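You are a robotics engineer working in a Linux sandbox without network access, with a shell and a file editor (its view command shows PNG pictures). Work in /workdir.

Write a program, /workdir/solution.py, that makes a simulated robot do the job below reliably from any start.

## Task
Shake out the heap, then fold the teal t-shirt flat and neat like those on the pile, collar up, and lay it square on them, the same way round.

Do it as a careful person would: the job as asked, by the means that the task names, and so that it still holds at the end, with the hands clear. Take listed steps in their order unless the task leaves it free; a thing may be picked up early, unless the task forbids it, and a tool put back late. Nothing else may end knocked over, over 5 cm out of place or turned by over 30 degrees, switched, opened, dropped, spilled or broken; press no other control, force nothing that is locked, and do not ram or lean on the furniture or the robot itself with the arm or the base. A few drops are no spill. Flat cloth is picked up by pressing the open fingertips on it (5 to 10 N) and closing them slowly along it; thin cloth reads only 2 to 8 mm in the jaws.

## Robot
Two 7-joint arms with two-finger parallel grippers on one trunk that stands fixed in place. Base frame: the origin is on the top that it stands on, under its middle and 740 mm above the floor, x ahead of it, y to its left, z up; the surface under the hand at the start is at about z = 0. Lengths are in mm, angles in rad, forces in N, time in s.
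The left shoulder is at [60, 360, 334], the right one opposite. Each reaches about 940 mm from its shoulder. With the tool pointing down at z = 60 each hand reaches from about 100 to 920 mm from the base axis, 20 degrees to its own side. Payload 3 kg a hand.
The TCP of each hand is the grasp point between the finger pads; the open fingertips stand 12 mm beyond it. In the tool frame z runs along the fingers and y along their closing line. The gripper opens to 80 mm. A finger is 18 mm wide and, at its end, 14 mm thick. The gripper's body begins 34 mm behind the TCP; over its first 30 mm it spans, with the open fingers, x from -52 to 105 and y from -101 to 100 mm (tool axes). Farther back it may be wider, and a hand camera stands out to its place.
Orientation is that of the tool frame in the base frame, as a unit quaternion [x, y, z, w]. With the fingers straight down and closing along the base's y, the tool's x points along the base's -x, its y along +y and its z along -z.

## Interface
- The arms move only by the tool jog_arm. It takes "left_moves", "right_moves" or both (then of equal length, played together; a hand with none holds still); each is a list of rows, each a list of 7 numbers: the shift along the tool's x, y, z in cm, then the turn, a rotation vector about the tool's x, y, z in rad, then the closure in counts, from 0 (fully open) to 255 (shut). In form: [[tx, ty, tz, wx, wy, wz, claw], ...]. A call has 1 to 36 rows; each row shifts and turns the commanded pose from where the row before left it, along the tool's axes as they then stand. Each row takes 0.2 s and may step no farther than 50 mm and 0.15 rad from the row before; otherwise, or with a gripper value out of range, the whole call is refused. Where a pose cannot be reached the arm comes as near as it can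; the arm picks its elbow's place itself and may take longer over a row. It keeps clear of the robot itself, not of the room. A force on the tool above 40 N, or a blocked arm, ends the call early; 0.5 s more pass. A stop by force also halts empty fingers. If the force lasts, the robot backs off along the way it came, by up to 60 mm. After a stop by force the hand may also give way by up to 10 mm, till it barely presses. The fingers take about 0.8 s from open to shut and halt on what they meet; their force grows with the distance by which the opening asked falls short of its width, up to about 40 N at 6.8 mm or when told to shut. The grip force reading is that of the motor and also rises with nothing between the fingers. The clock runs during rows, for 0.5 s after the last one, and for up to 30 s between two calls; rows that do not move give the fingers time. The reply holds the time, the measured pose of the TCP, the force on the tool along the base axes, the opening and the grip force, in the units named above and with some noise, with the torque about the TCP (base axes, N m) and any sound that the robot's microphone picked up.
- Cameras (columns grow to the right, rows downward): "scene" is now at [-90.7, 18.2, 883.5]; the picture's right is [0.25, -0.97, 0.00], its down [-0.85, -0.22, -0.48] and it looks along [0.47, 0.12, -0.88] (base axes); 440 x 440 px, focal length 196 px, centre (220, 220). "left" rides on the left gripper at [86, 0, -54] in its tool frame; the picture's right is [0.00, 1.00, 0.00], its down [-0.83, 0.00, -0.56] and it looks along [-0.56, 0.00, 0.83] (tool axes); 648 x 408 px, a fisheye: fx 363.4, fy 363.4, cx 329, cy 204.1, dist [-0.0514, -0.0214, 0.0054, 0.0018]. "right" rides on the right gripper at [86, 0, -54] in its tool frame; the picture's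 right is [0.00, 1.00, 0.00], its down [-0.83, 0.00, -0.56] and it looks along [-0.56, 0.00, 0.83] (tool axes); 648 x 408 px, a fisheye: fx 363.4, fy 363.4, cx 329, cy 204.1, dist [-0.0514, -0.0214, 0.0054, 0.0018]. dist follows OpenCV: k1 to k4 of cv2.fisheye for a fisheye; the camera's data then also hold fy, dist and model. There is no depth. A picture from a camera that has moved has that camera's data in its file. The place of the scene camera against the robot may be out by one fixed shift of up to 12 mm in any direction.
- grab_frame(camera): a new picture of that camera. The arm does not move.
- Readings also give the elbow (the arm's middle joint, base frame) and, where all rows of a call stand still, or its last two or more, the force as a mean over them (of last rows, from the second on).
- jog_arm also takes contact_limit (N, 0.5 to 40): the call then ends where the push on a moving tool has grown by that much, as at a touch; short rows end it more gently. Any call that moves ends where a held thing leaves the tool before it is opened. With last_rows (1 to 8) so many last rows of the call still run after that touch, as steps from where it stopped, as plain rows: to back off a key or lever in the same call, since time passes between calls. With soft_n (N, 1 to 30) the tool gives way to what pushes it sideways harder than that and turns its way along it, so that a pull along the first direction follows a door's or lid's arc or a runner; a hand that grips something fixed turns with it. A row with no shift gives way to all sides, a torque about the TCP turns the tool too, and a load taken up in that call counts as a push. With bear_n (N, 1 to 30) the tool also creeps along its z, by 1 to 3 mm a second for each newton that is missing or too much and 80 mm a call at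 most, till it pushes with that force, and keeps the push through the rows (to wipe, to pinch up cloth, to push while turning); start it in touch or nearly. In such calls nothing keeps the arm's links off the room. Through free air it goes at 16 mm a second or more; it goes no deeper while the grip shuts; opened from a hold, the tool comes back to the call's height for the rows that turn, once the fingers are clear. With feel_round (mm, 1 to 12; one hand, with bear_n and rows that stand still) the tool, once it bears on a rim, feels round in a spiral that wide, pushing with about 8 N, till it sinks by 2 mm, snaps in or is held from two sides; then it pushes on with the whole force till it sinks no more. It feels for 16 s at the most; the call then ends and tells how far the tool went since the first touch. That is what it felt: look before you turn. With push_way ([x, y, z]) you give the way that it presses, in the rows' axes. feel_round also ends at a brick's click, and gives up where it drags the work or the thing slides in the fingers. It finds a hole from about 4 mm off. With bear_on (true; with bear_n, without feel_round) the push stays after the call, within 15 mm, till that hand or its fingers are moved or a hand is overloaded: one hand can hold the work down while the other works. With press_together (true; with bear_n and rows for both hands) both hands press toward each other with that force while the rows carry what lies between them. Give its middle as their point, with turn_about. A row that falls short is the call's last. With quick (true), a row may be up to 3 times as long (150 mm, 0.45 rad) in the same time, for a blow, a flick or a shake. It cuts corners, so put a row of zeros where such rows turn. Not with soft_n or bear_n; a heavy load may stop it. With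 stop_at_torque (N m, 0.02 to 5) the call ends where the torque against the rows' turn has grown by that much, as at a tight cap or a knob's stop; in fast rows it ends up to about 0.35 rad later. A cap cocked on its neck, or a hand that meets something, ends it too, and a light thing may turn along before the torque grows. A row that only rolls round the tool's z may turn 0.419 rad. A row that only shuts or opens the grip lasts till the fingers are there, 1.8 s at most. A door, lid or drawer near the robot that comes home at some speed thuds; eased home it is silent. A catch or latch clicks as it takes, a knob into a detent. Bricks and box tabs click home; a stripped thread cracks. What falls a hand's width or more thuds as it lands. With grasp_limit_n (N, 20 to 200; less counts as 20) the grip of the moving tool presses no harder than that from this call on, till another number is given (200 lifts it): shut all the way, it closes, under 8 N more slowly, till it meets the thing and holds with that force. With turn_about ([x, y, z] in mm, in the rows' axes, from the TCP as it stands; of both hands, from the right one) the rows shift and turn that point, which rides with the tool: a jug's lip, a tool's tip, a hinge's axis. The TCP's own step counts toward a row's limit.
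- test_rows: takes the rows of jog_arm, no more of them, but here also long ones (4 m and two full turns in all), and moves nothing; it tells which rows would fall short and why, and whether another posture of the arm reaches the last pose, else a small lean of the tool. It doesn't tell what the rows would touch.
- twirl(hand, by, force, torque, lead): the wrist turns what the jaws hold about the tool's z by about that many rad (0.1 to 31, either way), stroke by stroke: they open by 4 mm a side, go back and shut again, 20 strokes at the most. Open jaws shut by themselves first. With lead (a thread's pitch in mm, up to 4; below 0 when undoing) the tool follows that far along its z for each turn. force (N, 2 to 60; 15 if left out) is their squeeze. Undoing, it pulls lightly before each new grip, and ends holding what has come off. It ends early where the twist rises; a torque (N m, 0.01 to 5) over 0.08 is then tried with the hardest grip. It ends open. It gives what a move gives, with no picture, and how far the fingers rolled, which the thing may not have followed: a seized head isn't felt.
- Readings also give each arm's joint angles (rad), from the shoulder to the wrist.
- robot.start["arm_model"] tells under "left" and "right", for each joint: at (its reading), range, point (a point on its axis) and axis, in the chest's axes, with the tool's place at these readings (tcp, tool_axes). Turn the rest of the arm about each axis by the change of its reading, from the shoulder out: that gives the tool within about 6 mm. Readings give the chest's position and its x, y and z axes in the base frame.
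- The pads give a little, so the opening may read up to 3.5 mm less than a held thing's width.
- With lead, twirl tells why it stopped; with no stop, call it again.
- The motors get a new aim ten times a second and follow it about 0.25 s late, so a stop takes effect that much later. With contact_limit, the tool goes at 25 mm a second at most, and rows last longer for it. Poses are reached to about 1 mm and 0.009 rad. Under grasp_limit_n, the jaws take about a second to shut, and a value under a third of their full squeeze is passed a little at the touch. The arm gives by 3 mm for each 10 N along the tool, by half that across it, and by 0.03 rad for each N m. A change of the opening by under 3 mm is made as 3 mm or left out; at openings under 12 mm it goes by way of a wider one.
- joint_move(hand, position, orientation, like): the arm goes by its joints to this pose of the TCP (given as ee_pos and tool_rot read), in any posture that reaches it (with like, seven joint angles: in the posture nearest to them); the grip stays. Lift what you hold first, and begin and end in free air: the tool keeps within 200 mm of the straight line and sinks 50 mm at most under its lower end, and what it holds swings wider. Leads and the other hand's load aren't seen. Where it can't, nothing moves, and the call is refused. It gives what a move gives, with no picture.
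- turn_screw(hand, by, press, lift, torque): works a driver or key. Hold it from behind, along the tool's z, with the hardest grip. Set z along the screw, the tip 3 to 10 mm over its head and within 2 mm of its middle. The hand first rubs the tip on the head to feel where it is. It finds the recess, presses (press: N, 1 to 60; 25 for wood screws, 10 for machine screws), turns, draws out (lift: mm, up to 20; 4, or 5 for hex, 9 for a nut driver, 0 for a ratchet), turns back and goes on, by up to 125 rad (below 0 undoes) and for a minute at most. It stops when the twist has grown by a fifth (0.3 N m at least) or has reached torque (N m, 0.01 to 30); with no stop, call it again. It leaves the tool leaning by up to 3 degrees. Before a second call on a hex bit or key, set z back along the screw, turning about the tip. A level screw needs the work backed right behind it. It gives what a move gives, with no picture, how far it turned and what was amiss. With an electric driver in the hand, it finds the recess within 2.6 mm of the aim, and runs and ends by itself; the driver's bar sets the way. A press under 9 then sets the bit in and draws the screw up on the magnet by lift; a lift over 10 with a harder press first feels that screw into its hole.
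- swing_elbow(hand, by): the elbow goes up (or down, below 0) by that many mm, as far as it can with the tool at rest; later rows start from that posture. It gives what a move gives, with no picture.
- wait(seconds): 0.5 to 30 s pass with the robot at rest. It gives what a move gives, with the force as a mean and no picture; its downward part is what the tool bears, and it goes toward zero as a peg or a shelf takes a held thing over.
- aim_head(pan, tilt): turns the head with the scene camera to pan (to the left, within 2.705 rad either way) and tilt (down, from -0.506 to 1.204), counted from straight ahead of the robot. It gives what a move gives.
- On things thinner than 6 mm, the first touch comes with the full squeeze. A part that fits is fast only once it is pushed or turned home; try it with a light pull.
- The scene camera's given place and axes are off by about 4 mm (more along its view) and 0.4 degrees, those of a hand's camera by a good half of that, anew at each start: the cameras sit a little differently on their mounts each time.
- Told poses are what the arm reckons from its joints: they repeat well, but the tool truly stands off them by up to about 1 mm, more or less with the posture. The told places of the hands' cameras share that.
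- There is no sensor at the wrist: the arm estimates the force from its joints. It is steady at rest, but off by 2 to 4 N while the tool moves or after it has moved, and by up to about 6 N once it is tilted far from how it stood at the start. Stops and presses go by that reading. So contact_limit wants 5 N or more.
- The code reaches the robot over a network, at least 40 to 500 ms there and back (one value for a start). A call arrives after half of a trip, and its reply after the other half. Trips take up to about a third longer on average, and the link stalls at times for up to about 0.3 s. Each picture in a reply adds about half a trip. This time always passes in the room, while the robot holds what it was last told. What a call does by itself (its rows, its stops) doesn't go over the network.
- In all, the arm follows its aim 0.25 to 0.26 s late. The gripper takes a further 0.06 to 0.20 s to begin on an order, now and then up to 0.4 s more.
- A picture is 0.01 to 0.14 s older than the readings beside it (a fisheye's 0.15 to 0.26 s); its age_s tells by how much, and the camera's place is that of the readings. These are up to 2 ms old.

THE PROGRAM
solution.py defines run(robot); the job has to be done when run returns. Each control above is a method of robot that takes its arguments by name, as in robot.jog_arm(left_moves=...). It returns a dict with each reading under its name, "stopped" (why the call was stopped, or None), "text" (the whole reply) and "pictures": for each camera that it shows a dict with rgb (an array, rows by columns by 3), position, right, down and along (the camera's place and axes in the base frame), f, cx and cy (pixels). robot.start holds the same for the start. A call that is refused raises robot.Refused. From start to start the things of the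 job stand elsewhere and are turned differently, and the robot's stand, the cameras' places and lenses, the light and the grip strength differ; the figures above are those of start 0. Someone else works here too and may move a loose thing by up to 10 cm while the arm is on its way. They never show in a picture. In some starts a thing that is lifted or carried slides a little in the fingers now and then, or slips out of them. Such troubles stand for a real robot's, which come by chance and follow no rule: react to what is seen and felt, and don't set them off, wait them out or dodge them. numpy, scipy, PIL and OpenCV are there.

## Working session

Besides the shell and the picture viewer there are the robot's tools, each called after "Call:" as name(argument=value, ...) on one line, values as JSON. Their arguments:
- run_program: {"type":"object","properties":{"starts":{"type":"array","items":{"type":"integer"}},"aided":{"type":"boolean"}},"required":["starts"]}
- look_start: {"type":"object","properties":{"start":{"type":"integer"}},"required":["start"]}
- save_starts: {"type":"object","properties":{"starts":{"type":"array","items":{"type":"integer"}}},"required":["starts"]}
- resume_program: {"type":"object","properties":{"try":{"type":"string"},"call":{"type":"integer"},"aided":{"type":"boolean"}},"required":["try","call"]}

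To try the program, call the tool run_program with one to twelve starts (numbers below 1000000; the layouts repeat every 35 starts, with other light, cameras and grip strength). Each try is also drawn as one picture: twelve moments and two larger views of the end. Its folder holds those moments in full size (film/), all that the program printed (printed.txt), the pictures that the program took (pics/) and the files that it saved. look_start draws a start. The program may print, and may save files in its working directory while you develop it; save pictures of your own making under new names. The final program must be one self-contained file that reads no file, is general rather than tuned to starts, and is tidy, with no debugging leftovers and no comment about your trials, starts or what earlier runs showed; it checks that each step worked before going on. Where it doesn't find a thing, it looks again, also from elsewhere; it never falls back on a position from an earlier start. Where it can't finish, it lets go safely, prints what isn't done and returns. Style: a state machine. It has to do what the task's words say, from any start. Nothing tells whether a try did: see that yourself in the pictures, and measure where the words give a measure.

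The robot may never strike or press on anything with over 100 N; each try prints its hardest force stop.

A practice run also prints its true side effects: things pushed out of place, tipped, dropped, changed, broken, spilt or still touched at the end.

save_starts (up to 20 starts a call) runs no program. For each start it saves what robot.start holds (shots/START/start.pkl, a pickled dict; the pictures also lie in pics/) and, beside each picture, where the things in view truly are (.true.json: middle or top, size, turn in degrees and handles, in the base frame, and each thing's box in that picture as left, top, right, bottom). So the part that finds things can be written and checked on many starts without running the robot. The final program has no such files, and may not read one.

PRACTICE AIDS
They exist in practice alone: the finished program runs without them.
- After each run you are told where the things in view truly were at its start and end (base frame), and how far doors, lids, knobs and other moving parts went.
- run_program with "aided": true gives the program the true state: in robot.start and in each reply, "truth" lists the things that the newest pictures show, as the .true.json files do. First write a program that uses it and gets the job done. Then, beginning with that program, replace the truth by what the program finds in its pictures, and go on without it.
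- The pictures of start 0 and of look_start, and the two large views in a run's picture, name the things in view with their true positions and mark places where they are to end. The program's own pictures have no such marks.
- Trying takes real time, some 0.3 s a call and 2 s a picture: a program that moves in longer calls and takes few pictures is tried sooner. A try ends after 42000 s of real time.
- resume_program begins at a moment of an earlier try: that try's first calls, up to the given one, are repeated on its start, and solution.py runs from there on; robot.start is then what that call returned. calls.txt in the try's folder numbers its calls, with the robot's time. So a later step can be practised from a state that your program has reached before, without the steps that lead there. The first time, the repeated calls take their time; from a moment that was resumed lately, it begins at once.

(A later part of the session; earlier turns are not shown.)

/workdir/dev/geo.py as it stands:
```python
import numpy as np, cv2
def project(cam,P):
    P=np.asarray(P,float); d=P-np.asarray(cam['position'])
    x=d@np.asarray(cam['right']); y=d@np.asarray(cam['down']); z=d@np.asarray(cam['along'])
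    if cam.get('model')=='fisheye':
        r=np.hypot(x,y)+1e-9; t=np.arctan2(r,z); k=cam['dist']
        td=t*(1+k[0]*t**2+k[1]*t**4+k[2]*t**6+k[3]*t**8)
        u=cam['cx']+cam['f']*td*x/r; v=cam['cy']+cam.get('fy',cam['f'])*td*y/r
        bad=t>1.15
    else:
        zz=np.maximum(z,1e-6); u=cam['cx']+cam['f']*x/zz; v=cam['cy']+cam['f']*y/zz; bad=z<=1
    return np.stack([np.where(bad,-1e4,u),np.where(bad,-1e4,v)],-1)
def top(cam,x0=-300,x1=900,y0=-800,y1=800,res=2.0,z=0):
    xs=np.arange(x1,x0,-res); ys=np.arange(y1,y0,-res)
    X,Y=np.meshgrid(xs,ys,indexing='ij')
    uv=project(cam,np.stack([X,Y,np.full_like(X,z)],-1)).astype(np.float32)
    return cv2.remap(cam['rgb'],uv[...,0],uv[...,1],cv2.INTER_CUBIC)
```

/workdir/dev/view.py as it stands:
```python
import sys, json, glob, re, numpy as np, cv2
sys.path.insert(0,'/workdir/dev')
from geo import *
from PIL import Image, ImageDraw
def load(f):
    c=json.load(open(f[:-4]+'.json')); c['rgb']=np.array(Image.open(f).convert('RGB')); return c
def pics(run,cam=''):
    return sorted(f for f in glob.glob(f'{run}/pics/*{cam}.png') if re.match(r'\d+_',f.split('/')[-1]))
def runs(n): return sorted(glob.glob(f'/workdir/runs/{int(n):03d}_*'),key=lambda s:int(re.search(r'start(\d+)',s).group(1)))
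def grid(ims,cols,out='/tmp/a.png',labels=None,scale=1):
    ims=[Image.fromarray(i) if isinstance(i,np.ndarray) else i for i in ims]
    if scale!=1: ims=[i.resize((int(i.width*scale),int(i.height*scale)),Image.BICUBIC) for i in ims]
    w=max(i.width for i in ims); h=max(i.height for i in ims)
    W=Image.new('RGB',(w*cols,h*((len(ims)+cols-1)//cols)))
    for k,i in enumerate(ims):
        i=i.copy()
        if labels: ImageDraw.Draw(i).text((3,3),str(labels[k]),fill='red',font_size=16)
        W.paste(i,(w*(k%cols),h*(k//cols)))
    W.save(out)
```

```bash
cd /workdir && cat dev/build.sh dev/mkexp.sh dev/exp_common.py dev/debug.py dev/ed.py && cat dev/mock.py
```

```text
#!/bin/bash
# build.sh [final]
cd /workdir
cat src/a_head.py src/b_vision.py src/c_model.py src/d_arms.py src/e_strokes.py src/f_job.py > solution.py
if [ "$1" != final ]; then python3 - <<'PY'
d=open('/workdir/dev/debug.py').read().replace('exec(open("/workdir/dev/exp.py").read())',open('/workdir/dev/exp.py').read())
open('/workdir/solution.py','a').write(d)
PY
fi
python3 -m py_compile solution.py && rm -rf __pycache__
#!/bin/bash
cd /workdir; cat dev/exp_common.py - > dev/exp.py; dev/build.sh
_look = Job.look
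def look(s, *a, **k):
    c = _look(s, *a, **k)
    if s.folded and s.last_check == s.check_sides:
        f = c.squared(s.frame, {g: OPEN_SIDE for g in (1, -1) if g not in s.folded} or {1: FOLDED_SIDE, -1: FOLDED_SIDE})
        log("   sides", s.folded, [c.side(f, g, (30, 120, 210, 300, 370)).round().astype(int).tolist() for g in (1, -1)], "collar", c.collar(f).round().astype(int).tolist())
    if s.last_check == s.check_packet: log("   packet", np.round(fit_box(c.outline, s.frame[2])[1:]))
    return c
Job.look = look
_tip = Job.sleeve_tip
def sleeve_tip(s, sign):
    r = _tip(s, sign); log("   sleeve", r.round()); return r
Job.sleeve_tip = sleeve_tip
_lap = Job.look_at_pile
def look_at_pile(s, near, top):
    r = _lap(s, near, top)
    if r and top > PILE_TOP:
        o, g = (to_frame(s.pile, p) for p in r); log("   onpile", o.min(0).round(), o.max(0).round(), "print", (g - s.pile_print).round())
    return r
Job.look_at_pile = look_at_pile
_ov = Job.overview
def overview(s):
    r = _ov(s)
    if s.pile is None: pickle.dump(r[0], open("overview.pkl", "wb"))
    return r
Job.overview = overview
def restore(job, run, call):
    d = f"/workdir/runs/{run}"
    job.__dict__.update(pickle.load(open(sorted(__import__("glob").glob(d + "/job_*.pkl"))[1], "rb")))
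    job.table = plan = Plan([pickle.load(open(d + "/overview.pkl", "rb"))], (400, 0), 800, 0.0, 5.0)
    heap = min(plan.blobs(plan.teal, 8000), key=lambda b: norm(plan.points[b].mean(0) - job.where))
    job.room = find_room(plan, heap, beside(board_under(job.pile), BOARD_SIZE, plan.points) < 20)
    job.__dict__.update(pickle.load(open(d + "/job_%03d.pkl" % call, "rb")))
    job.arms.reading = job.robot.wait(seconds=0.5); job.arms.pose = {h: job.arms.measured(h) for h in HANDS}
def side_view(s, sign, name):
    hand = "left" if sign > 0 else "right"
    with contextlib.suppress(Trouble):
        pose = np.r_[to_world(s.pile, 0, 230 * sign), 120, s.pile[2] - sign * np.pi / 2, -0.45, 0]
        s.arms.travel({hand: raised(pose, 150), OTHER[hand]: PARKED[OTHER[hand]]}, claw=0); s.arms.move({hand: [pose]})
        from PIL import Image
        Image.fromarray(np.asarray(s.robot.grab_frame(camera=hand)["pictures"][hand]["rgb"], np.uint8)).save(name)
        s.arms.move({hand: [raised(pose, 150)]})
_init = Arms.__init__
def init(s, robot, obstacle):
    if "left_ee_pos" not in robot.start: robot.start = robot.wait(seconds=0.5)
    _init(s, robot, obstacle)
Arms.__init__ = init
RUN = int((os.getcwd().split("/")[-1].split("_")[0] + "0").replace("mock", "")) // 10
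def stop(job, state, history): return state.__name__ == "recover"


# ================= development only
import os, time, traceback, json, pickle
LOG = open("log.txt", "w", buffering=1)
np.set_printoptions(precision=2, suppress=True, linewidth=200)
def log(*a): print(*a, file=LOG)
START = int(os.environ.get("START") or os.getcwd().split("start")[-1].split("_")[0])
class Spy:
    def __init__(s, r): s.r = r; s.start = r.start; s.Refused = r.Refused; s.n = 0
    def __getattr__(s, name):
        f = getattr(s.r, name)
        def g(**kw):
            t = time.time(); r = f(**kw); s.n += 1
            if name == "jog_arm":
                hs = [h for h in HANDS if h + "_moves" in kw]
                extra = {k: r[k] for k in r if k not in s.start and "joints allow" not in k and k != "truth" and "mean force" not in k}
                log("   %d jog" % s.n, len(kw[hs[0] + "_moves"]), "real %.0f" % (time.time() - t), "t", r["time"], r["stopped"] or "",
                    *[(h[0], np.round(r[h + "_ee_pos"]).astype(int).tolist(), r[h + "_width"], np.round(r[h + "_force"]).astype(int).tolist(), "q", np.round(r[h + "_joint angles"], 1).tolist()) for h in hs], {k: v for k, v in extra.items() if "stop" not in k} or "")
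            else:
                log("   %d" % s.n, name, kw if name != "test_rows" else r["text"][:600], *[{k: v for k, v in t.items() if k in ("own_corners", "top_z", "corners", "neck")} for t in r.get("truth", []) if t["name"] == "teal t-shirt" and name == "grab_frame" and kw["camera"] != "scene"])
                for t in r.get("truth", []):
                    if t["name"].startswith("folded") and t["centre"][2] > 30 and name == "grab_frame": log("   truepile", t["centre"][:2], t["yaw"])
                if name == "swing_elbow": log("   elbow", r[kw["hand"] + "_elbow"], r[kw["hand"] + "_joint angles"], r["stopped"])
            return r
        return g
_best_hold = best_hold
def best_hold(paths, *a, **k):
    r = _best_hold(paths, *a, **k)
    if len(paths[0]) <= 3: log("   hold", r[0], {h: p[np.argmax(r[0])][min(1, p.shape[1] - 1)] for h, p in r[1].items() if not np.isnan(p[np.argmax(r[0])]).any()})
    return r
_search = search
def search(*a):
    t = time.process_time(); r = _search(*a); log("   search", r[0][0], r[1][0].round(1), "cpu %.1f" % (time.process_time() - t)); return r
_choose = Job.choose
def choose(s, paths, *a, **k):
    r = _choose(s, paths, *a, **k)
    if len(paths[0]) > 3: log("   chose", s.places[0][r[0]], s.places[1][r[0]].round(1), {h: p[1] for h, p in r[1].items()})
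    return r
Job.choose = choose
def setup(job): return job.survey
def stop(job, state, history): return False
exec(open("/workdir/dev/exp.py").read())
def run(robot):
    job = Job(Spy(robot)); history = []
    state = setup(job); t0 = time.time()
    for _ in range(MOST_STEPS):
        log("STATE", state.__name__, "call", job.robot.n, "t", job.arms.reading["time"], "real %.0f" % (time.time() - t0)); history.append(state.__name__)
        try:
            pickle.dump({k: v for k, v in job.__dict__.items() if k not in ("robot", "arms", "cloth", "last_check", "table", "room")}, open("job_%03d.pkl" % job.robot.n, "wb"))
            state = state()
        except (Trouble, robot.Refused) as trouble:
            log("TROUBLE", trouble); state = job.recover; history.append("!" + str(trouble)[:40])
        except Exception:
            log(traceback.format_exc()); history.append("CRASH"); break
        log("   pile", job.pile, "frame", job.frame, job.packet and np.round(job.packet[1:]))
        if state is None or stop(job, state, history): break
    print(" ".join(h for h in history if h not in ("assess", "check_sides", "check_packet", "take_far_tip", "shake", "survey", "check_pile", "recover", "bring_pile")))
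class Ed:
    def __init__(s,name): s.p='/workdir/'+name; s.t=open(s.p).read()
    def rep(s,a,b):
        assert s.t.count(a)==1,(s.t.count(a),a)
        s.t=s.t.replace(a,b); return s
    def between(s,a,b,new):
        i=s.t.index(a); j=s.t.index(b,i); s.t=s.t[:i]+new+s.t[j:]; return s
    def save(s): open(s.p,'w').write(s.t)
"""Kinematic stand-in with synthetic pictures, to catch program errors before a real try."""
import sys, os, pickle, json, runpy, inspect, numpy as np, cv2
sys.path.insert(0,'/workdir/dev')
from kin import *
import geo
SG={'left':1,'right':1}
class Refused(Exception): pass
def W(F,pts):
    pts=np.array(pts,float); c,s=np.cos(F[2]),np.sin(F[2]); return F[:2]+pts@np.array([[c,s],[-s,c]])
def sym(h): return list(h)+[(a,-b) for a,b in h[::-1]]
HALF=[(0,156),(250,156),(250,195),(325,225),(385,150),(412,70),(432,50),(418,0)]
FOLDED=[(0,84),(405,96),(412,70),(432,50),(418,0)]
class Mock:
    Refused=Refused
    def __init__(s,i):
        s.start=pickle.load(open(f'/workdir/shots/{i}/start.pkl','rb'))
        T=json.load(open(f'/workdir/shots/{i}/pics/000_scene.true.json'))['things']
        P=[t for t in T if t['name'].startswith('folded')]
        s.pile=np.array([*P[0]['centre'][:2],np.radians(P[0]['yaw']-90)]) if P else np.array([312,175,0.0])
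        if os.path.exists(f'/workdir/ov/{i}.pkl'): s.start['pictures']['scene']=pickle.load(open(f'/workdir/ov/{i}.pkl','rb'))
        s.bg=geo.top(s.start['pictures']['scene'],-300,1100,-900,900,res=2)
        f=s.bg.astype(float); m=cv2.dilate(((f[...,1]-f[...,0])>0.12*(f[...,1]+f[...,0])).astype(np.uint8),np.ones((15,15),np.uint8))
        c=T[0]['centre']; q=s.px(np.array(c[:2])); wood=np.median(s.bg[q[1]+70:q[1]+90,q[0]-20:q[0]+20].reshape(-1,3),0)
        k=np.zeros_like(m); cv2.circle(k,tuple(map(int,q)),95,1,-1); s.bg[(m>0)&(k>0)]=wood
        cv2.fillPoly(s.bg,[s.px(W(s.pile,sym([(-160,150),(165,150)])))],tuple(map(int,wood)))
        tip=np.array(T[0]['own_corners'][2][:2]); F=np.r_[c[:2],np.arctan2(*(tip-c[:2])[::-1])]
        s.shirt=W(F,[(130,0),(70,70),(0,85),(-100,40),(-90,-50),(0,-85),(70,-60)])
        s.p={h:np.array(s.start[h+'_ee_pos']) for h in ('left','right')}
        s.r={h:Rot.from_quat(s.start[h+'_tool_rot']) for h in s.p}
        s.q={h:np.array(s.start[h+'_joint angles']) for h in s.p}
        s.w={h:80. for h in s.p}; s.t=0; s.sides=[]; s.onpile=False
    def px(s,p): return np.stack([(900-p[...,1])/2,(1100-p[...,0])/2],-1).round().astype(np.int32)
    def reply(s):
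        d=dict(s.start); d['time']=round(s.t,1); d['pictures']={}
        for h in s.p:
            d[h+'_ee_pos']=s.p[h].round(1).tolist(); d[h+'_tool_rot']=s.r[h].as_quat().tolist(); d[h+'_width']=round(s.w[h]); d[h+'_joint angles']=s.q[h].tolist(); d[h+'_force']=[0,0,7]
        return d
    def jog_arm(s,left_moves=None,right_moves=None,quick=False,**kw):
        if 'contact_limit' in kw:
            h='left' if left_moves else 'right'; s.p[h]=s.p[h]-(0,0,5); return dict(s.reply(),stopped=f'stopped in row 3 ({h} hand): the force on the tool changed')
        if left_moves and right_moves: assert len(left_moves)==len(right_moves)
        for h,m in (('left',left_moves),('right',right_moves)):
            if not m: continue
            assert 1<=len(m)<=36; n=len(m); json.dumps(m); bad=0
            for row in m:
                k=3 if quick else 1
                assert np.linalg.norm(row[:3])<=5*k+1e-6 and np.linalg.norm(row[3:6])<=0.15*k+1e-6 and 0<=row[6]<=255,row
                s.p[h]=s.p[h]+s.r[h].apply(np.array(row[:3])*10); s.r[h]=s.r[h]*Rot.from_rotvec(row[3:6]); s.w[h]=max(3.,80*(1-row[6]/255))
                s.q[h],e,a=ik(h,s.p[h],s.r[h],s.q[h],it=12)
                if e>8 or a>0.05: bad=(s.p[h].round(),round(e),round(a,2),s.q[h].round(2))
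            if bad: print('!!! SHORT',h,bad)
        pinching=any(m and m[-1][6]==255 and m[0][6]<255 for m in (left_moves,right_moves))
        for fr in inspect.stack():
            L=fr.frame.f_locals; fn=fr.function
            if fn=='shake' and 'frames' in L: s.shirt=W(L['frames'][0],[(55,0),(110,60),(300,70),(400,10),(300,-60),(110,-70)])
            if fn=='spread' and 'frames' in L: s.shirt=W(L['frames'][0],sym([(0,156),(250,156),(260,215),(330,230),(345,50)]))
            if fn=='turn_over' and 'best' in L: s.F=L['frames'][L['best']]; s.shirt=W(s.F,sym(HALF)); s.sides=[]
            if fn=='fold_side' and 'sign' in L and pinching and L['sign'] not in s.sides:
                s.sides.append(L['sign']); a,b=(FOLDED if k in s.sides else HALF for k in (1,-1)); s.shirt=W(s.F,list(a)+[(x,-y) for x,y in b[::-1]])
            if fn=='fold_half' and pinching: s.shirt=W(s.F,sym([(206,90)]+FOLDED[1:]))
            if fn=='slide_board' and 'poses' in L and np.linalg.norm(s.p[L['hand']]-L['poses'][3][:3])<3: s.pile[:2]=L['goal'][:2]
            if fn=='carry' and pinching: s.shirt=None
        s.t+=0.2*n+0.8
        return s.reply()
    def grab_frame(s,camera):
        s.t+=0.3
        c=dict(s.start['pictures'][camera])
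        if camera!='scene':
            R=s.r[camera]; c.update(position=s.p[camera]+R.apply([86,0,-54]),right=R.apply([0,1,0]),down=R.apply([-.83,0,-.558]),along=R.apply([-.558,0,.83]))
        im=s.bg.copy(); eye=np.array(c['position']); up=lambda p,z: eye[:2]+(p-eye[:2])*eye[2]/(eye[2]-z)
        if s.shirt is not None: cv2.fillPoly(im,[s.px(up(s.shirt,5))],(45,115,120))
        z=40 if s.shirt is not None else 62
        cv2.fillPoly(im,[s.px(up(W(s.pile,sym([(-111,45),(-92,91),(108,91)])),z))],(45,115,120))
        cv2.circle(im,tuple(map(int,s.px(up(W(s.pile,[(50,-12)])[0],z+11)))),20,(220,160,50),-1)
        H,Wd=c['rgb'].shape[:2]; u,v=np.meshgrid((np.arange(Wd)-c['cx'])/c['f'],(np.arange(H)-c['cy'])/c.get('fy',c['f']))
        if camera!='scene':
            td=np.hypot(u,v)+1e-9; t=td.copy(); k=c['dist']
            for _ in range(8): t=td/(1+k[0]*t**2+k[1]*t**4+k[2]*t**6+k[3]*t**8)
            u,v=u/td*np.tan(t),v/td*np.tan(t)
        d=u[...,None]*np.array(c['right'])+v[...,None]*np.array(c['down'])+np.array(c['along'])
        P=eye+d*(eye[2]/np.maximum(-d[...,2:],1e-3))
        c['rgb']=cv2.remap(im,((900-P[...,1])/2).astype(np.float32),((1100-P[...,0])/2).astype(np.float32),cv2.INTER_LINEAR)
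        return dict(stopped=None,pictures={camera:c})
    def aim_head(s,pan,tilt): s.t+=1; return s.reply()
    def joint_move(s,hand,position,orientation,like):
        s.p[hand]=np.array(position); s.r[hand]=Rot.from_quat(orientation); s.q[hand]=ik(hand,s.p[hand],s.r[hand],np.array(like)*SG[hand])[0]; s.t+=3; return s.reply()
    def swing_elbow(s,hand,by): return s.reply()
    def wait(s,seconds): s.t+=seconds; return s.reply()
if __name__=='__main__':
    for i in sys.argv[1:]:
        os.makedirs(f'/tmp/mock{i}',exist_ok=True); os.chdir(f'/tmp/mock{i}'); os.environ['START']=i; print(i,end=': ')
        runpy.run_path('/workdir/solution.py')['run'](Mock(int(i)%35))
```

```bash
cd /workdir && ls; ls dev; ls tries 2>/dev/null | tail -30; cat dev/final.py dev/skew.py
```

```text
dev
ov
pics
runs
shots
solution.py
src
start0
armdata.py
base.py
build.sh
carries.py
chosen.py
close.py
debug.py
ed.py
edges.py
ends.py
exp.py
exp_022.py
exp_batch.py
exp_common.py
fartips.py
final.py
firsts.py
flaps.py
folds.py
geo.py
halves.py
hems.py
kin.py
lays.py
layview.py
mkexp.sh
mock.py
necks.py
packs.py
places.py
presses.py
resume.py
seq.py
skew.py
sleeves.py
sleevestat.py
spreads.py
spreadshow.py
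spreadview.py
sq.py
src_019
src_022
src_034
tauts.py
tight.py
tops.py
tr.py
turnovers.py
view.py
"""final.py RUN: true corners of the shirt in the (measured) pile frame at check_pile"""
import sys; sys.path.insert(0,'/workdir/dev')
from view import runs
import re,ast,numpy as np
np.set_printoptions(precision=0,suppress=True,linewidth=200)
for run in runs(sys.argv[1]):
    L=open(run+'/log.txt').read().split('\n'); st=''; last=None
    for i,l in enumerate(L):
        if l.startswith('STATE'): st=l.split()[1]
        if st=='check_pile' and "'corners'" in l:
            d=ast.literal_eval(l[l.index("{'corners'"):]); p=next(x for x in L[i:] if x.startswith('   pile ['))
            P=np.array(p[9:p.index(']')].split(),float)
            R=np.array([[np.cos(P[2]),np.sin(P[2])],[-np.sin(P[2]),np.cos(P[2])]])
            f=lambda q:((np.array(q)[:,:2]-P[:2])@R.T).round().astype(int).tolist()
            print(run.split('start')[1],'corners',f(d['corners']),'top',d['top_z'],'hem,cuffs',f(d['own_corners']),L[i+1].strip())
"""skew.py RUN...: true neck and corners in the packet's frame before the carry and in the pile's frame after"""
import sys; sys.path.insert(0,'/workdir/dev')
from view import runs
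import re,ast,numpy as np,glob,pickle
np.set_printoptions(precision=0,suppress=True,linewidth=200)
def loc(P,q):
    R=np.array([[np.cos(P[2]),np.sin(P[2])],[-np.sin(P[2]),np.cos(P[2])]]); return (np.array(q)[:,:2]-P[:2])@R.T
def order(c):
    c=c[np.argsort(-c[:,0])]; return np.r_[c[:2][np.argsort(c[:2,1])],c[2:][np.argsort(c[2:,1])]]
for n in sys.argv[1:]:
 for run in runs(n):
    L=open(run+'/log.txt').read().split('\n'); st=''; pk=None; seen=None; J=None
    for i,l in enumerate(L):
        if l.startswith('STATE'):
            st=l.split()[1]; k=i
            if st=='carry':
                try: J=pickle.load(open(run+'/job_%03d.pkl'%int(l.split()[3]),'rb'))
                except Exception: J=None
        if st in('check_pile','check_packet') and "'corners'" in l:
            d=ast.literal_eval(l[l.index("{'corners'"):])
            if st=='check_packet': pk=d
            elif seen!=k and J and 'neck' in d:
                seen=k; F=J['packet'][0]; P=J['pile']
                b=lambda q:loc(F,q)*(-1,1)+(108,0)
                r=lambda a:' '.join('%4d,%4d'%tuple(p) for p in a)
                print(n,'%3s'%run.split('start')[1],'neck',r(b([pk['neck']])),'->',r(loc(P,[d['neck']])),'| cor',r(order(b(pk['corners']))),'->',r(order(loc(P,d['corners']))),'| hem',b(pk['own_corners'])[:2,1],loc(P,d['own_corners'])[:2,1],'turn %.2f'%(P[2]-F[2]))
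```

```bash
cd /workdir && ls runs | tail -20; for d in runs/035*; do echo $d; grep -a test_rows $d/log.txt | cut -c1-900 | head -8; done
```

```text
027_start15
028_start15
029_start15
030_start15
031_start15
032_start15
033_start15
034_start36
034_start37
034_start48
034_start50
034_start53
034_start56
034_start58
034_start65
034_start66
034_start67
034_start68
034_start69
035_start48
runs/035_start48
   6 test_rows left hand would fall short: row 7 (row 7: the arm would meet the robot's body; short by 33.0 mm and 0.0 rad; another posture of the arm reaches the last pose)
   12 test_rows every row is in reach
   15 test_rows every row is in reach
   21 test_rows left hand would fall short: row 7 (row 7: the arm would meet the other arm; short by 21.0 mm and 0.0 rad; another posture of the arm reaches the last pose)
   27 test_rows every row is in reach
   31 test_rows every row is in reach
```

```bash
cd /workdir && for d in runs/034*; do echo $d; cat $d/printed.txt | cut -c1-700; done
```

```text
runs/034_start36
pick_up make_room spread turn_over fold_side fold_side !a hand fell short of its way fold_side !the arms cannot reach fold_side !the arms cannot reach pick_up spread regrip spread regrip spread turn_over turn_over !the left hand has no cloth spread regrip spread
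runs/034_start37
pick_up make_room spread turn_over fold_side fold_side fold_half carry return_pile return_pile
runs/034_start48
pick_up make_room spread turn_over fold_side fold_side fold_half carry !a hand fell short of its way !the arms cannot reach !the arms cannot reach pick_up !a hand fell short of its way pick_up !a hand fell short of its way pick_up !no tip of the shirt is in reach pick_up !a hand fell short of its way
runs/034_start50
pick_up spread turn_over fold_side fold_side fold_half carry return_pile return_pile
runs/034_start53
pick_up spread turn_over fold_side fold_side fold_half carry return_pile
runs/034_start56
pick_up make_room spread turn_over brush_sleeve turn_over turn_over fold_side fold_side fold_half carry return_pile return_pile
runs/034_start58
pick_up spread turn_over brush_sleeve draw_sleeve fold_side fold_side fold_half carry return_pile return_pile
runs/034_start65
pick_up spread turn_over brush_sleeve turn_over turn_over brush_sleeve turn_over !stopped in row 3 (left hand): the held t turn_over turn_over fold_side fold_side fold_half carry return_pile return_pile
runs/034_start66
pick_up spread turn_over brush_sleeve fold_side fold_side fold_half carry return_pile
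runs/034_start67
pick_up spread regrip turn_over turn_over turn_over turn_over turn_over pick_up spread regrip turn_over turn_over turn_over brush_sleeve
runs/034_start68
pick_up spread turn_over fold_side fold_side fold_half carry return_pile
runs/034_start69
pick_up spread turn_over fold_side fold_side fold_half carry return_pile return_pile
```

```bash
cd /workdir && for d in runs/034* runs/022*; do echo $d; grep -a -E "^   sides" $d/log.txt | cut -c1-200; done; python3 dev/skew.py 034
```

```text
runs/034_start36
   sides [1] [[80, 80, 77, 74, 71], [156, 162, 161, 222, 190]] collar [[435, 45], [435, -45]]
   sides [1] [[80, 80, 77, 74, 70], [157, 164, 163, 223, 197]] collar [[437, 43], [439, -43]]
   sides [1] [[81, 81, 78, 74, 70], [157, 163, 163, 223, 195]] collar [[437, 43], [439, -43]]
runs/034_start37
   sides [1] [[96, 95, 92, 89, 84], [162, 162, 166, 225, 177]] collar [[433, 45], [426, -45]]
   sides [1, -1] [[86, 87, 87, 85, 81], [88, 89, 88, 85, 87]] collar [[431, 47], [424, -47]]
runs/034_start48
   sides [1] [[77, 76, 72, 70, 64], [159, 162, 167, 231, 191]] collar [[440, 45], [434, -45]]
   sides [1, -1] [[85, 84, 79, 74, 65], [86, 87, 93, 93, 93]] collar [[439, 45], [430, -45]]
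runs/034_start50
   sides [1] [[78, 77, 77, 80, 78], [162, 163, 168, 231, 204]] collar [[438, 47], [435, -47]]
   sides [1, -1] [[85, 83, 82, 81, 78], [86, 91, 95, 95, 95]] collar [[438, 47], [432, -47]]
runs/034_start53
   sides [1] [[85, 86, 82, 85, 84], [159, 160, 167, 230, 192]] collar [[432, 45], [429, -45]]
   sides [1, -1] [[83, 84, 81, 83, 82], [85, 89, 89, 88, 89]] collar [[431, 46], [429, -46]]
runs/034_start56
   sides [1] [[89, 92, 94, 91, 87], [158, 161, 163, 220, 184]] collar [[433, 49], [431, -49]]
   sides [1, -1] [[81, 90, 93, 90, 85], [84, 87, 88, 87, 87]] collar [[432, 48], [430, -48]]
runs/034_start58
   sides [1] [[80, 83, 83, 84, 85], [158, 158, 159, 233, 160]] collar [[428, 47], [424, -47]]
   sides [1, -1] [[87, 89, 89, 83, 80], [87, 89, 91, 93, 94]] collar [[434, 38], [423, -56]]
runs/034_start65
   sides [1] [[89, 91, 90, 87, 85], [157, 160, 162, 208, 188]] collar [[438, 51], [430, -51]]
   sides [1, -1] [[87, 89, 85, 80, 76], [88, 88, 87, 88, 92]] collar [[436, 42], [425, -63]]
runs/034_start66
   sides [1] [[90, 81, 75, 78, 76], [158, 162, 166, 231, 186]] collar [[430, 47], [427, -47]]
   sides [1, -1] [[88, 84, 78, 79, 77], [93, 94, 99, 96, 96]] collar [[430, 47], [426, -47]]
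runs/034_start67
runs/034_start68
   sides [1] [[84, 86, 85, 84, 82], [159, 162, 167, 230, 188]] collar [[436, 47], [427, -47]]
   sides [1, -1] [[83, 87, 86, 84, 83], [85, 86, 88, 87, 87]] collar [[432, 47], [424, -47]]
runs/034_start69
   sides [1] [[76, 82, 85, 85, 82], [155, 160, 162, 228, 172]] collar [[431, 45], [429, -45]]
   sides [1, -1] [[84, 89, 91, 89, 84], [84, 88, 92, 92, 94]] collar [[429, 46], [424, -46]]
runs/022_start14
   sides [1] [[86, 87, 87, 86, 88], [155, 159, 158, 223, 170]] collar [[429, 46], [433, -46]]
   sides [1, -1] [[85, 89, 90, 91, 92], [84, 85, 86, 87, 88]] collar [[431, 50], [433, -50]]
runs/022_start15
   sides [1] [[78, 79, 81, 84, 84], [159, 162, 166, 231, 174]] collar [[437, 48], [431, -49]]
   sides [1, -1] [[78, 82, 83, 85, 86], [79, 82, 85, 88, 89]] collar [[436, 48], [429, -48]]
runs/022_start16
runs/022_start17
   sides [1] [[80, 82, 82, 83, 84], [156, 161, 164, 226, 189]] collar [[435, 46], [433, -46]]
   sides [1, -1] [[85, 88, 88, 86, 83], [85, 84, 83, 85, 87]] collar [[435, 46], [428, -47]]
runs/022_start18
   sides [1] [[80, 90, 94, 98, 100], [159, 157, 157, 236, 136]] collar [[399, 26], [410, -43]]
   sides [1, -1] [[72, 82, 85, 87, 86], [77, 82, 85, 88, 87]] collar [[399, 35], [409, -57]]
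runs/022_start19
   sides [1] [[90, 93, 94, 95, 96], [157, 157, 156, 214, 177]] collar [[424, 49], [434, -29]]
   sides [1, -1] [[85, 87, 86, 84, 83], [86, 89, 90, 91, 92]] collar [[426, 44], [432, -44]]
runs/022_start2
   sides [1] [[68, 74, 79, 81, 80], [156, 161, 163, 234, 202]] collar [[439, 51], [438, -51]]
   sides [1, -1] [[83, 89, 88, 85, 81], [84, 88, 91, 94, 95]] collar [[441, 50], [434, -50]]
runs/022_start23
   sides [1] [[76, 80, 81, 82, 85], [159, 157, 157, 223, 183]] collar [[436, 62], [436, -42]]
   sides [1, -1] [[84, 87, 85, 84, 84], [86, 86, 87, 90, 94]] collar [[437, 57], [434, -47]]
runs/022_start25
   sides [1] [[78, 85, 84, 84, 85], [162, 165, 170, 236, 189]] collar [[434, 45], [430, -45]]
   sides [1, -1] [[84, 91, 91, 89, 88], [87, 87, 88, 86, 85]] collar [[432, 47], [427, -47]]
runs/022_start27
runs/022_start29
runs/022_start30
   sides [1] [[89, 89, 88, 92, 99], [164, 157, 157, 212, 188]] collar [[421, 45], [427, -18]]
   sides [1, -1] [[81, 84, 84, 91, 100], [86, 82, 84, 82, 81]] collar [[421, 53], [426, -15]]
034  37 neck  -95,   6 ->  -93,  -1 | cor   97, -87  103,  93  -93, -79 -101,  82 ->  102, -82  106,  90  -86, -85  -94,  74 | hem [-18.  45.] [-39.  42.] turn 0.40
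034  50 neck  -92,   7 ->  -94,  11 | cor  103, -80   99,  92 -111, -67  -84,  93 ->  105, -81  113,  84  -91, -81  -73, 102 | hem [-10.  37.] [-40.  51.] turn 0.75
034  53 neck  -93,   2 ->  -95,  -5 | cor   99, -85  100,  88  -93, -76 -102,  67 ->  107, -83  104,  90  -84, -91  -86,  83 | hem [-12.  46.] [-36.  63.] turn 0.72
034  56 neck  -91,  -5 ->  -89, -10 | cor  103, -87   97,  94 -106, -79 -104,  68 ->  107, -89  111,  88  -69, -94  -82,  77 | hem [-14.  43.] [-25.  55.] turn 0.47
034  58 neck  -97,   7 ->  -97,  -3 | cor   92, -89  106,  85  -96, -81  -97,  93 ->  104, -83  105,  90  -91, -77  -93,  83 | hem [-30.  59.] [-59.  55.] turn 0.44
034  65 neck  -89,  -7 ->  -82, -27 | cor  102, -84   98,  89 -113, -74  -99,  90 ->  110, -79  100,  84  -71,-101  -72,  82 | hem [-29.  36.] [-52.  40.] turn 0.20
034  66 neck  -93,   5 ->  -95,   5 | cor  104, -77  100,  94  -96, -73  -87,  83 ->  105, -76  107,  93  -83, -84  -88,  92 | hem [-28.  65.] [-41.  87.] turn 0.19
034  68 neck  -87,  -4 ->  -89, -12 | cor   99, -94  100,  91  -98, -77 -102,  73 ->  111, -81  106,  87  -84, -92  -73,  80 | hem [-16.  32.] [-30.  53.] turn 0.37
034  69 neck  -98,   3 ->  -92, -16 | cor  102, -89  108,  96 -105, -69  -87,  80 ->  119, -82  111,  96  -69, -99  -92,  59 | hem [-14.  51.] [-41.  64.] turn 0.94
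```

```bash
cd /workdir && for d in runs/034*; do echo -n "$d "; grep -a -A1 "STATE fold_side" $d/log.txt | grep -a sleeve | tr '\n' ' '; echo; done; cat dev/tops.py; cat dev/view.py
```

```text
runs/034_start36    sleeve [308. 217.]    sleeve [ 324. -228.]    sleeve [ 326. -230.]    sleeve [ 325. -229.] 
runs/034_start37    sleeve [330. 207.]    sleeve [ 306. -225.] 
runs/034_start48    sleeve [307. 226.]    sleeve [ 316. -231.] 
runs/034_start50    sleeve [322. 216.]    sleeve [ 326. -237.] 
runs/034_start53    sleeve [324. 223.]    sleeve [ 311. -229.] 
runs/034_start56    sleeve [314. 201.]    sleeve [ 319. -223.] 
runs/034_start58    sleeve [313. 219.]    sleeve [ 307. -230.] 
runs/034_start65    sleeve [343. 205.]    sleeve [ 312. -206.] 
runs/034_start66    sleeve [318. 227.]    sleeve [ 306. -228.] 
runs/034_start67 
runs/034_start68    sleeve [328. 226.]    sleeve [ 316. -232.] 
runs/034_start69    sleeve [324. 205.]    sleeve [ 319. -232.] 
import sys; sys.path.insert(0,'/workdir/dev')
from view import runs
import re,ast
for r in sys.argv[1:]:
  for run in runs(r):
    L=open(run+'/log.txt').read().split('\n'); st=''; seq=[]; sl=[]; n=0
    for l in L:
        if l.startswith('STATE'): st=l.split()[1]; n+=1
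        if st=='assess' and l.startswith('   sleeve'): sl.append(l[10:])
        if "'top_z'" in l:
            z=float(re.search(r"'top_z': ([\d.]+)",l).group(1))
            if st=='assess': seq=[]
            if not seq or seq[-1][0]!=n: seq.append((n,st,z))
    if any(s[1]=='check_pile' for s in seq): print(r,run.split('start')[1],sl[-2:],[(s[6:9] if s!='assess' else 'flat',int(z-51*(z>60))) for _,s,z in seq if s!='return_pile'])
import sys, json, glob, re, numpy as np, cv2
sys.path.insert(0,'/workdir/dev')
from geo import *
from PIL import Image, ImageDraw
def load(f):
    c=json.load(open(f[:-4]+'.json')); c['rgb']=np.array(Image.open(f).convert('RGB')); return c
def pics(run,cam=''):
    return sorted(f for f in glob.glob(f'{run}/pics/*{cam}.png') if re.match(r'\d+_',f.split('/')[-1]))
def runs(n): return sorted(glob.glob(f'/workdir/runs/{int(n):03d}_*'),key=lambda s:int(re.search(r'start(\d+)',s).group(1)))
def grid(ims,cols,out='/tmp/a.png',labels=None,scale=1):
    ims=[Image.fromarray(i) if isinstance(i,np.ndarray) else i for i in ims]
    if scale!=1: ims=[i.resize((int(i.width*scale),int(i.height*scale)),Image.BICUBIC) for i in ims]
    w=max(i.width for i in ims); h=max(i.height for i in ims)
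    W=Image.new('RGB',(w*cols,h*((len(ims)+cols-1)//cols)))
    for k,i in enumerate(ims):
        i=i.copy()
        if labels: ImageDraw.Draw(i).text((3,3),str(labels[k]),fill='red',font_size=16)
        W.paste(i,(w*(k%cols),h*(k//cols)))
    W.save(out)
```

```bash
cd /workdir && for d in runs/034_start{37,50,53,56,58,65,66,68,69}; do echo $d; awk '/^STATE/{s=$2} s=="carry"' $d/log.txt | grep -a jog | tail -7 | head -5 | sed -E "s/'q', \[[^]]*\]//g; s/real [0-9]+ //; s/: the force.*tool[^(]*//" | cut -c1-170; done
```

```text
runs/034_start37
   106 jog 36 t 329.8 stopped in row 34 (left hand)('l', [461, 40, 22], 59.3, [0, 1, 3], ) ('r', [324, -23, 21], 59.7, [-1, 1, 3], ) 
   107 jog 36 t 332.7 stopped in row 11 (right hand)('r', [324, -23, 20], 59.7, [-1, 0, 4], ) 
   108 jog 8 t 340.4  ('l', [461, 40, 22], 7.7, [1, 0, 5], ) ('r', [324, -24, 20], 7.7, [0, 0, 7], ) 
   109 jog 29 t 347.4  ('l', [547, 324, 323], 7.3, [1, -2, 0], ) ('r', [448, 214, 321], 7.1, [0, 1, 0], ) 
   110 jog 13 t 350.6  ('l', [728, 166, 77], 7.5, [0, 1, 1], ) ('r', [623, 55, 77], 7.5, [-1, 3, 4], ) 
runs/034_start50
   104 jog 36 t 306.1 stopped in row 29 (left hand)('l', [464, -5, 22], 59.4, [-1, 0, 3], ) ('r', [392, -130, 22], 59.9, [0, 2, 2], ) 
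   105 jog 36 t 308.9 stopped in row 11 (right hand)('r', [393, -130, 21], 59.9, [-1, -1, 2], ) 
   106 jog 8 t 316.8  ('l', [464, -5, 23], 8.1, [0, 1, 7], ) ('r', [393, -130, 21], 7.3, [0, 1, 6], ) 
   107 jog 28 t 323.0  ('l', [334, 204, 321], 7.6, [2, -2, -1], ) ('r', [370, 61, 322], 6.7, [0, 0, -2], ) 
   108 jog 13 t 326.4  ('l', [568, 259, 78], 7.6, [-2, 1, 4], ) ('r', [600, 119, 77], 7.3, [-1, 1, 3], ) 
runs/034_start53
   89 jog 36 t 265.3 stopped in row 27 (right hand)('l', [464, -36, 24], 59.8, [-3, 1, 5], ) ('r', [383, -151, 21], 59.8, [-2, 0, 2], ) 
   90 jog 36 t 268.1 stopped in row 11 (left hand)('l', [464, -36, 24], 59.8, [-3, 1, 5], ) 
   91 jog 8 t 276.2  ('l', [464, -37, 23], 7.2, [0, 1, 9], ) ('r', [384, -151, 22], 7.6, [0, 2, 6], ) 
   92 jog 36 t 283.9  ('l', [275, 400, 322], 6.5, [-2, -1, 1], ) ('r', [291, 261, 321], 7.2, [-2, 0, 1], ) 
   93 jog 13 t 287.1  ('l', [513, 429, 77], 6.8, [-6, 1, 8], ) ('r', [529, 287, 79], 7.2, [-2, 0, 3], ) 
runs/034_start56
   134 jog 36 t 415.4 stopped in row 29 (left hand)('l', [492, 130, 22], 60.1, [0, -1, 4], ) ('r', [369, 41, 21], 59.6, [0, 2, 3], ) 
   135 jog 36 t 419.1 stopped in row 16 (right hand)('r', [369, 41, 21], 59.6, [0, 2, 3], ) 
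   136 jog 8 t 422.6  ('l', [492, 130, 22], 8.7, [0, 0, 8], ) ('r', [370, 41, 20], 8.5, [0, 1, 7], ) 
   137 jog 30 t 429.1  ('l', [543, 446, 322], 7.8, [0, -2, 0], ) ('r', [472, 311, 321], 7.8, [1, 2, 1], ) 
   138 jog 13 t 432.2  ('l', [753, 339, 76], 8.1, [0, -1, 3], ) ('r', [684, 204, 79], 8.1, [-1, 1, 2], ) 
runs/034_start58
   124 jog 36 t 368.6 stopped in row 31 (left hand)('l', [478, 88, 21], 60.1, [1, 0, 6], ) ('r', [454, -55, 23], 60.1, [2, 1, 2], ) 
   125 jog 36 t 371.6 stopped in row 11 (right hand)('r', [454, -55, 23], 60.1, [1, 2, 3], ) 
   126 jog 8 t 375.3  ('l', [478, 88, 23], 7.7, [0, -1, 8], ) ('r', [454, -55, 22], 5.5, [2, 2, 5], ) 
   127 jog 27 t 381.4  ('l', [363, 297, 320], 7.3, [0, 1, 1], ) ('r', [406, 156, 322], 4.8, [3, -1, 0], ) 
   128 jog 13 t 384.7  ('l', [596, 364, 78], 7.6, [-3, -1, 2], ) ('r', [634, 224, 78], 4.8, [-2, 0, 4], ) 
runs/034_start65
   185 jog 36 t 586.9 stopped in row 32 (right hand)('l', [455, 42, 24], 60.0, [0, 0, 2], ) ('r', [387, -80, 22], 60.0, [0, 1, 4], ) 
   186 jog 36 t 589.5 stopped in row 10 (left hand)('l', [455, 42, 23], 60.0, [0, -1, 2], ) 
   187 jog 8 t 593.0  ('l', [455, 42, 22], 6.7, [-2, 0, 7], ) ('r', [387, -80, 21], 8.4, [0, 2, 4], ) 
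   188 jog 32 t 600.4  ('l', [290, 393, 323], 6.4, [0, -2, -2], ) ('r', [246, 259, 322], 8.1, [0, 2, 1], ) 
   189 jog 13 t 603.7  ('l', [513, 323, 75], 6.7, [-2, 0, 4], ) ('r', [474, 190, 78], 8.7, [-3, 2, 5], ) 
runs/034_start66
   98 jog 36 t 301.9 stopped in row 31 (left hand)('l', [459, -34, 22], 59.8, [-1, -1, 4], ) ('r', [395, -166, 21], 59.5, [-1, -1, 3], ) 
   99 jog 36 t 305.1 stopped in row 13 (right hand)('r', [395, -167, 21], 59.5, [-2, 0, 3], ) 
   100 jog 8 t 312.8  ('l', [459, -34, 22], 7.0, [0, 0, 5], ) ('r', [396, -166, 20], 7.0, [1, -2, 6], ) 
   101 jog 35 t 320.4  ('l', [316, 420, 320], 6.6, [2, -2, -1], ) ('r', [277, 274, 322], 6.6, [-1, -1, -2], ) 
   102 jog 13 t 323.5  ('l', [546, 357, 77], 7.0, [-2, 0, 4], ) ('r', [507, 216, 77], 6.6, [-2, 0, 1], ) 
runs/034_start68
   88 jog 36 t 288.3 stopped in row 29 (right hand)('l', [451, 5, 22], 60.0, [0, 1, 5], ) ('r', [377, -124, 22], 60.0, [0, 0, 4], ) 
   89 jog 36 t 292.1 stopped in row 16 (left hand)('l', [451, 5, 21], 60.0, [1, 1, 4], ) 
   90 jog 8 t 295.9  ('l', [452, 6, 20], 7.9, [0, 2, 7], ) ('r', [378, -124, 22], 7.0, [2, 1, 5], ) 
   91 jog 36 t 304.0  ('l', [298, 487, 323], 7.4, [2, -1, 1], ) ('r', [269, 338, 320], 6.7, [1, 1, 0], ) 
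   92 jog 13 t 307.2  ('l', [528, 454, 75], 7.7, [-2, 1, 4], ) ('r', [510, 306, 81], 7.2, [-1, 1, 3], ) 
runs/034_start69
   101 jog 36 t 343.6 stopped in row 15 (right hand)('r', [388, -140, 20], 60.2, [-1, 0, 4], ) 
   102 jog 8 t 347.0 stopped in row 6 (right hand): the held thing left the tool; the commanded pose is now the measured one ('l', [460, -6, 22], 18.9, [0, 0, 2], ) ('r',
   103 jog 3 t 348.9  ('l', [460, -7, 23], 7.0, [0, 0, 2], ) ('r', [389, -139, 21], 8.0, [0, 2, 5], ) 
   104 jog 28 t 355.5  ('l', [350, 207, 320], 7.0, [1, 0, -1], ) ('r', [417, 70, 322], 7.4, [0, 1, 1], ) 
   105 jog 13 t 359.1  ('l', [567, 311, 78], 7.0, [-2, -1, 1], ) ('r', [633, 175, 79], 7.7, [-1, 2, 5], ) 
```

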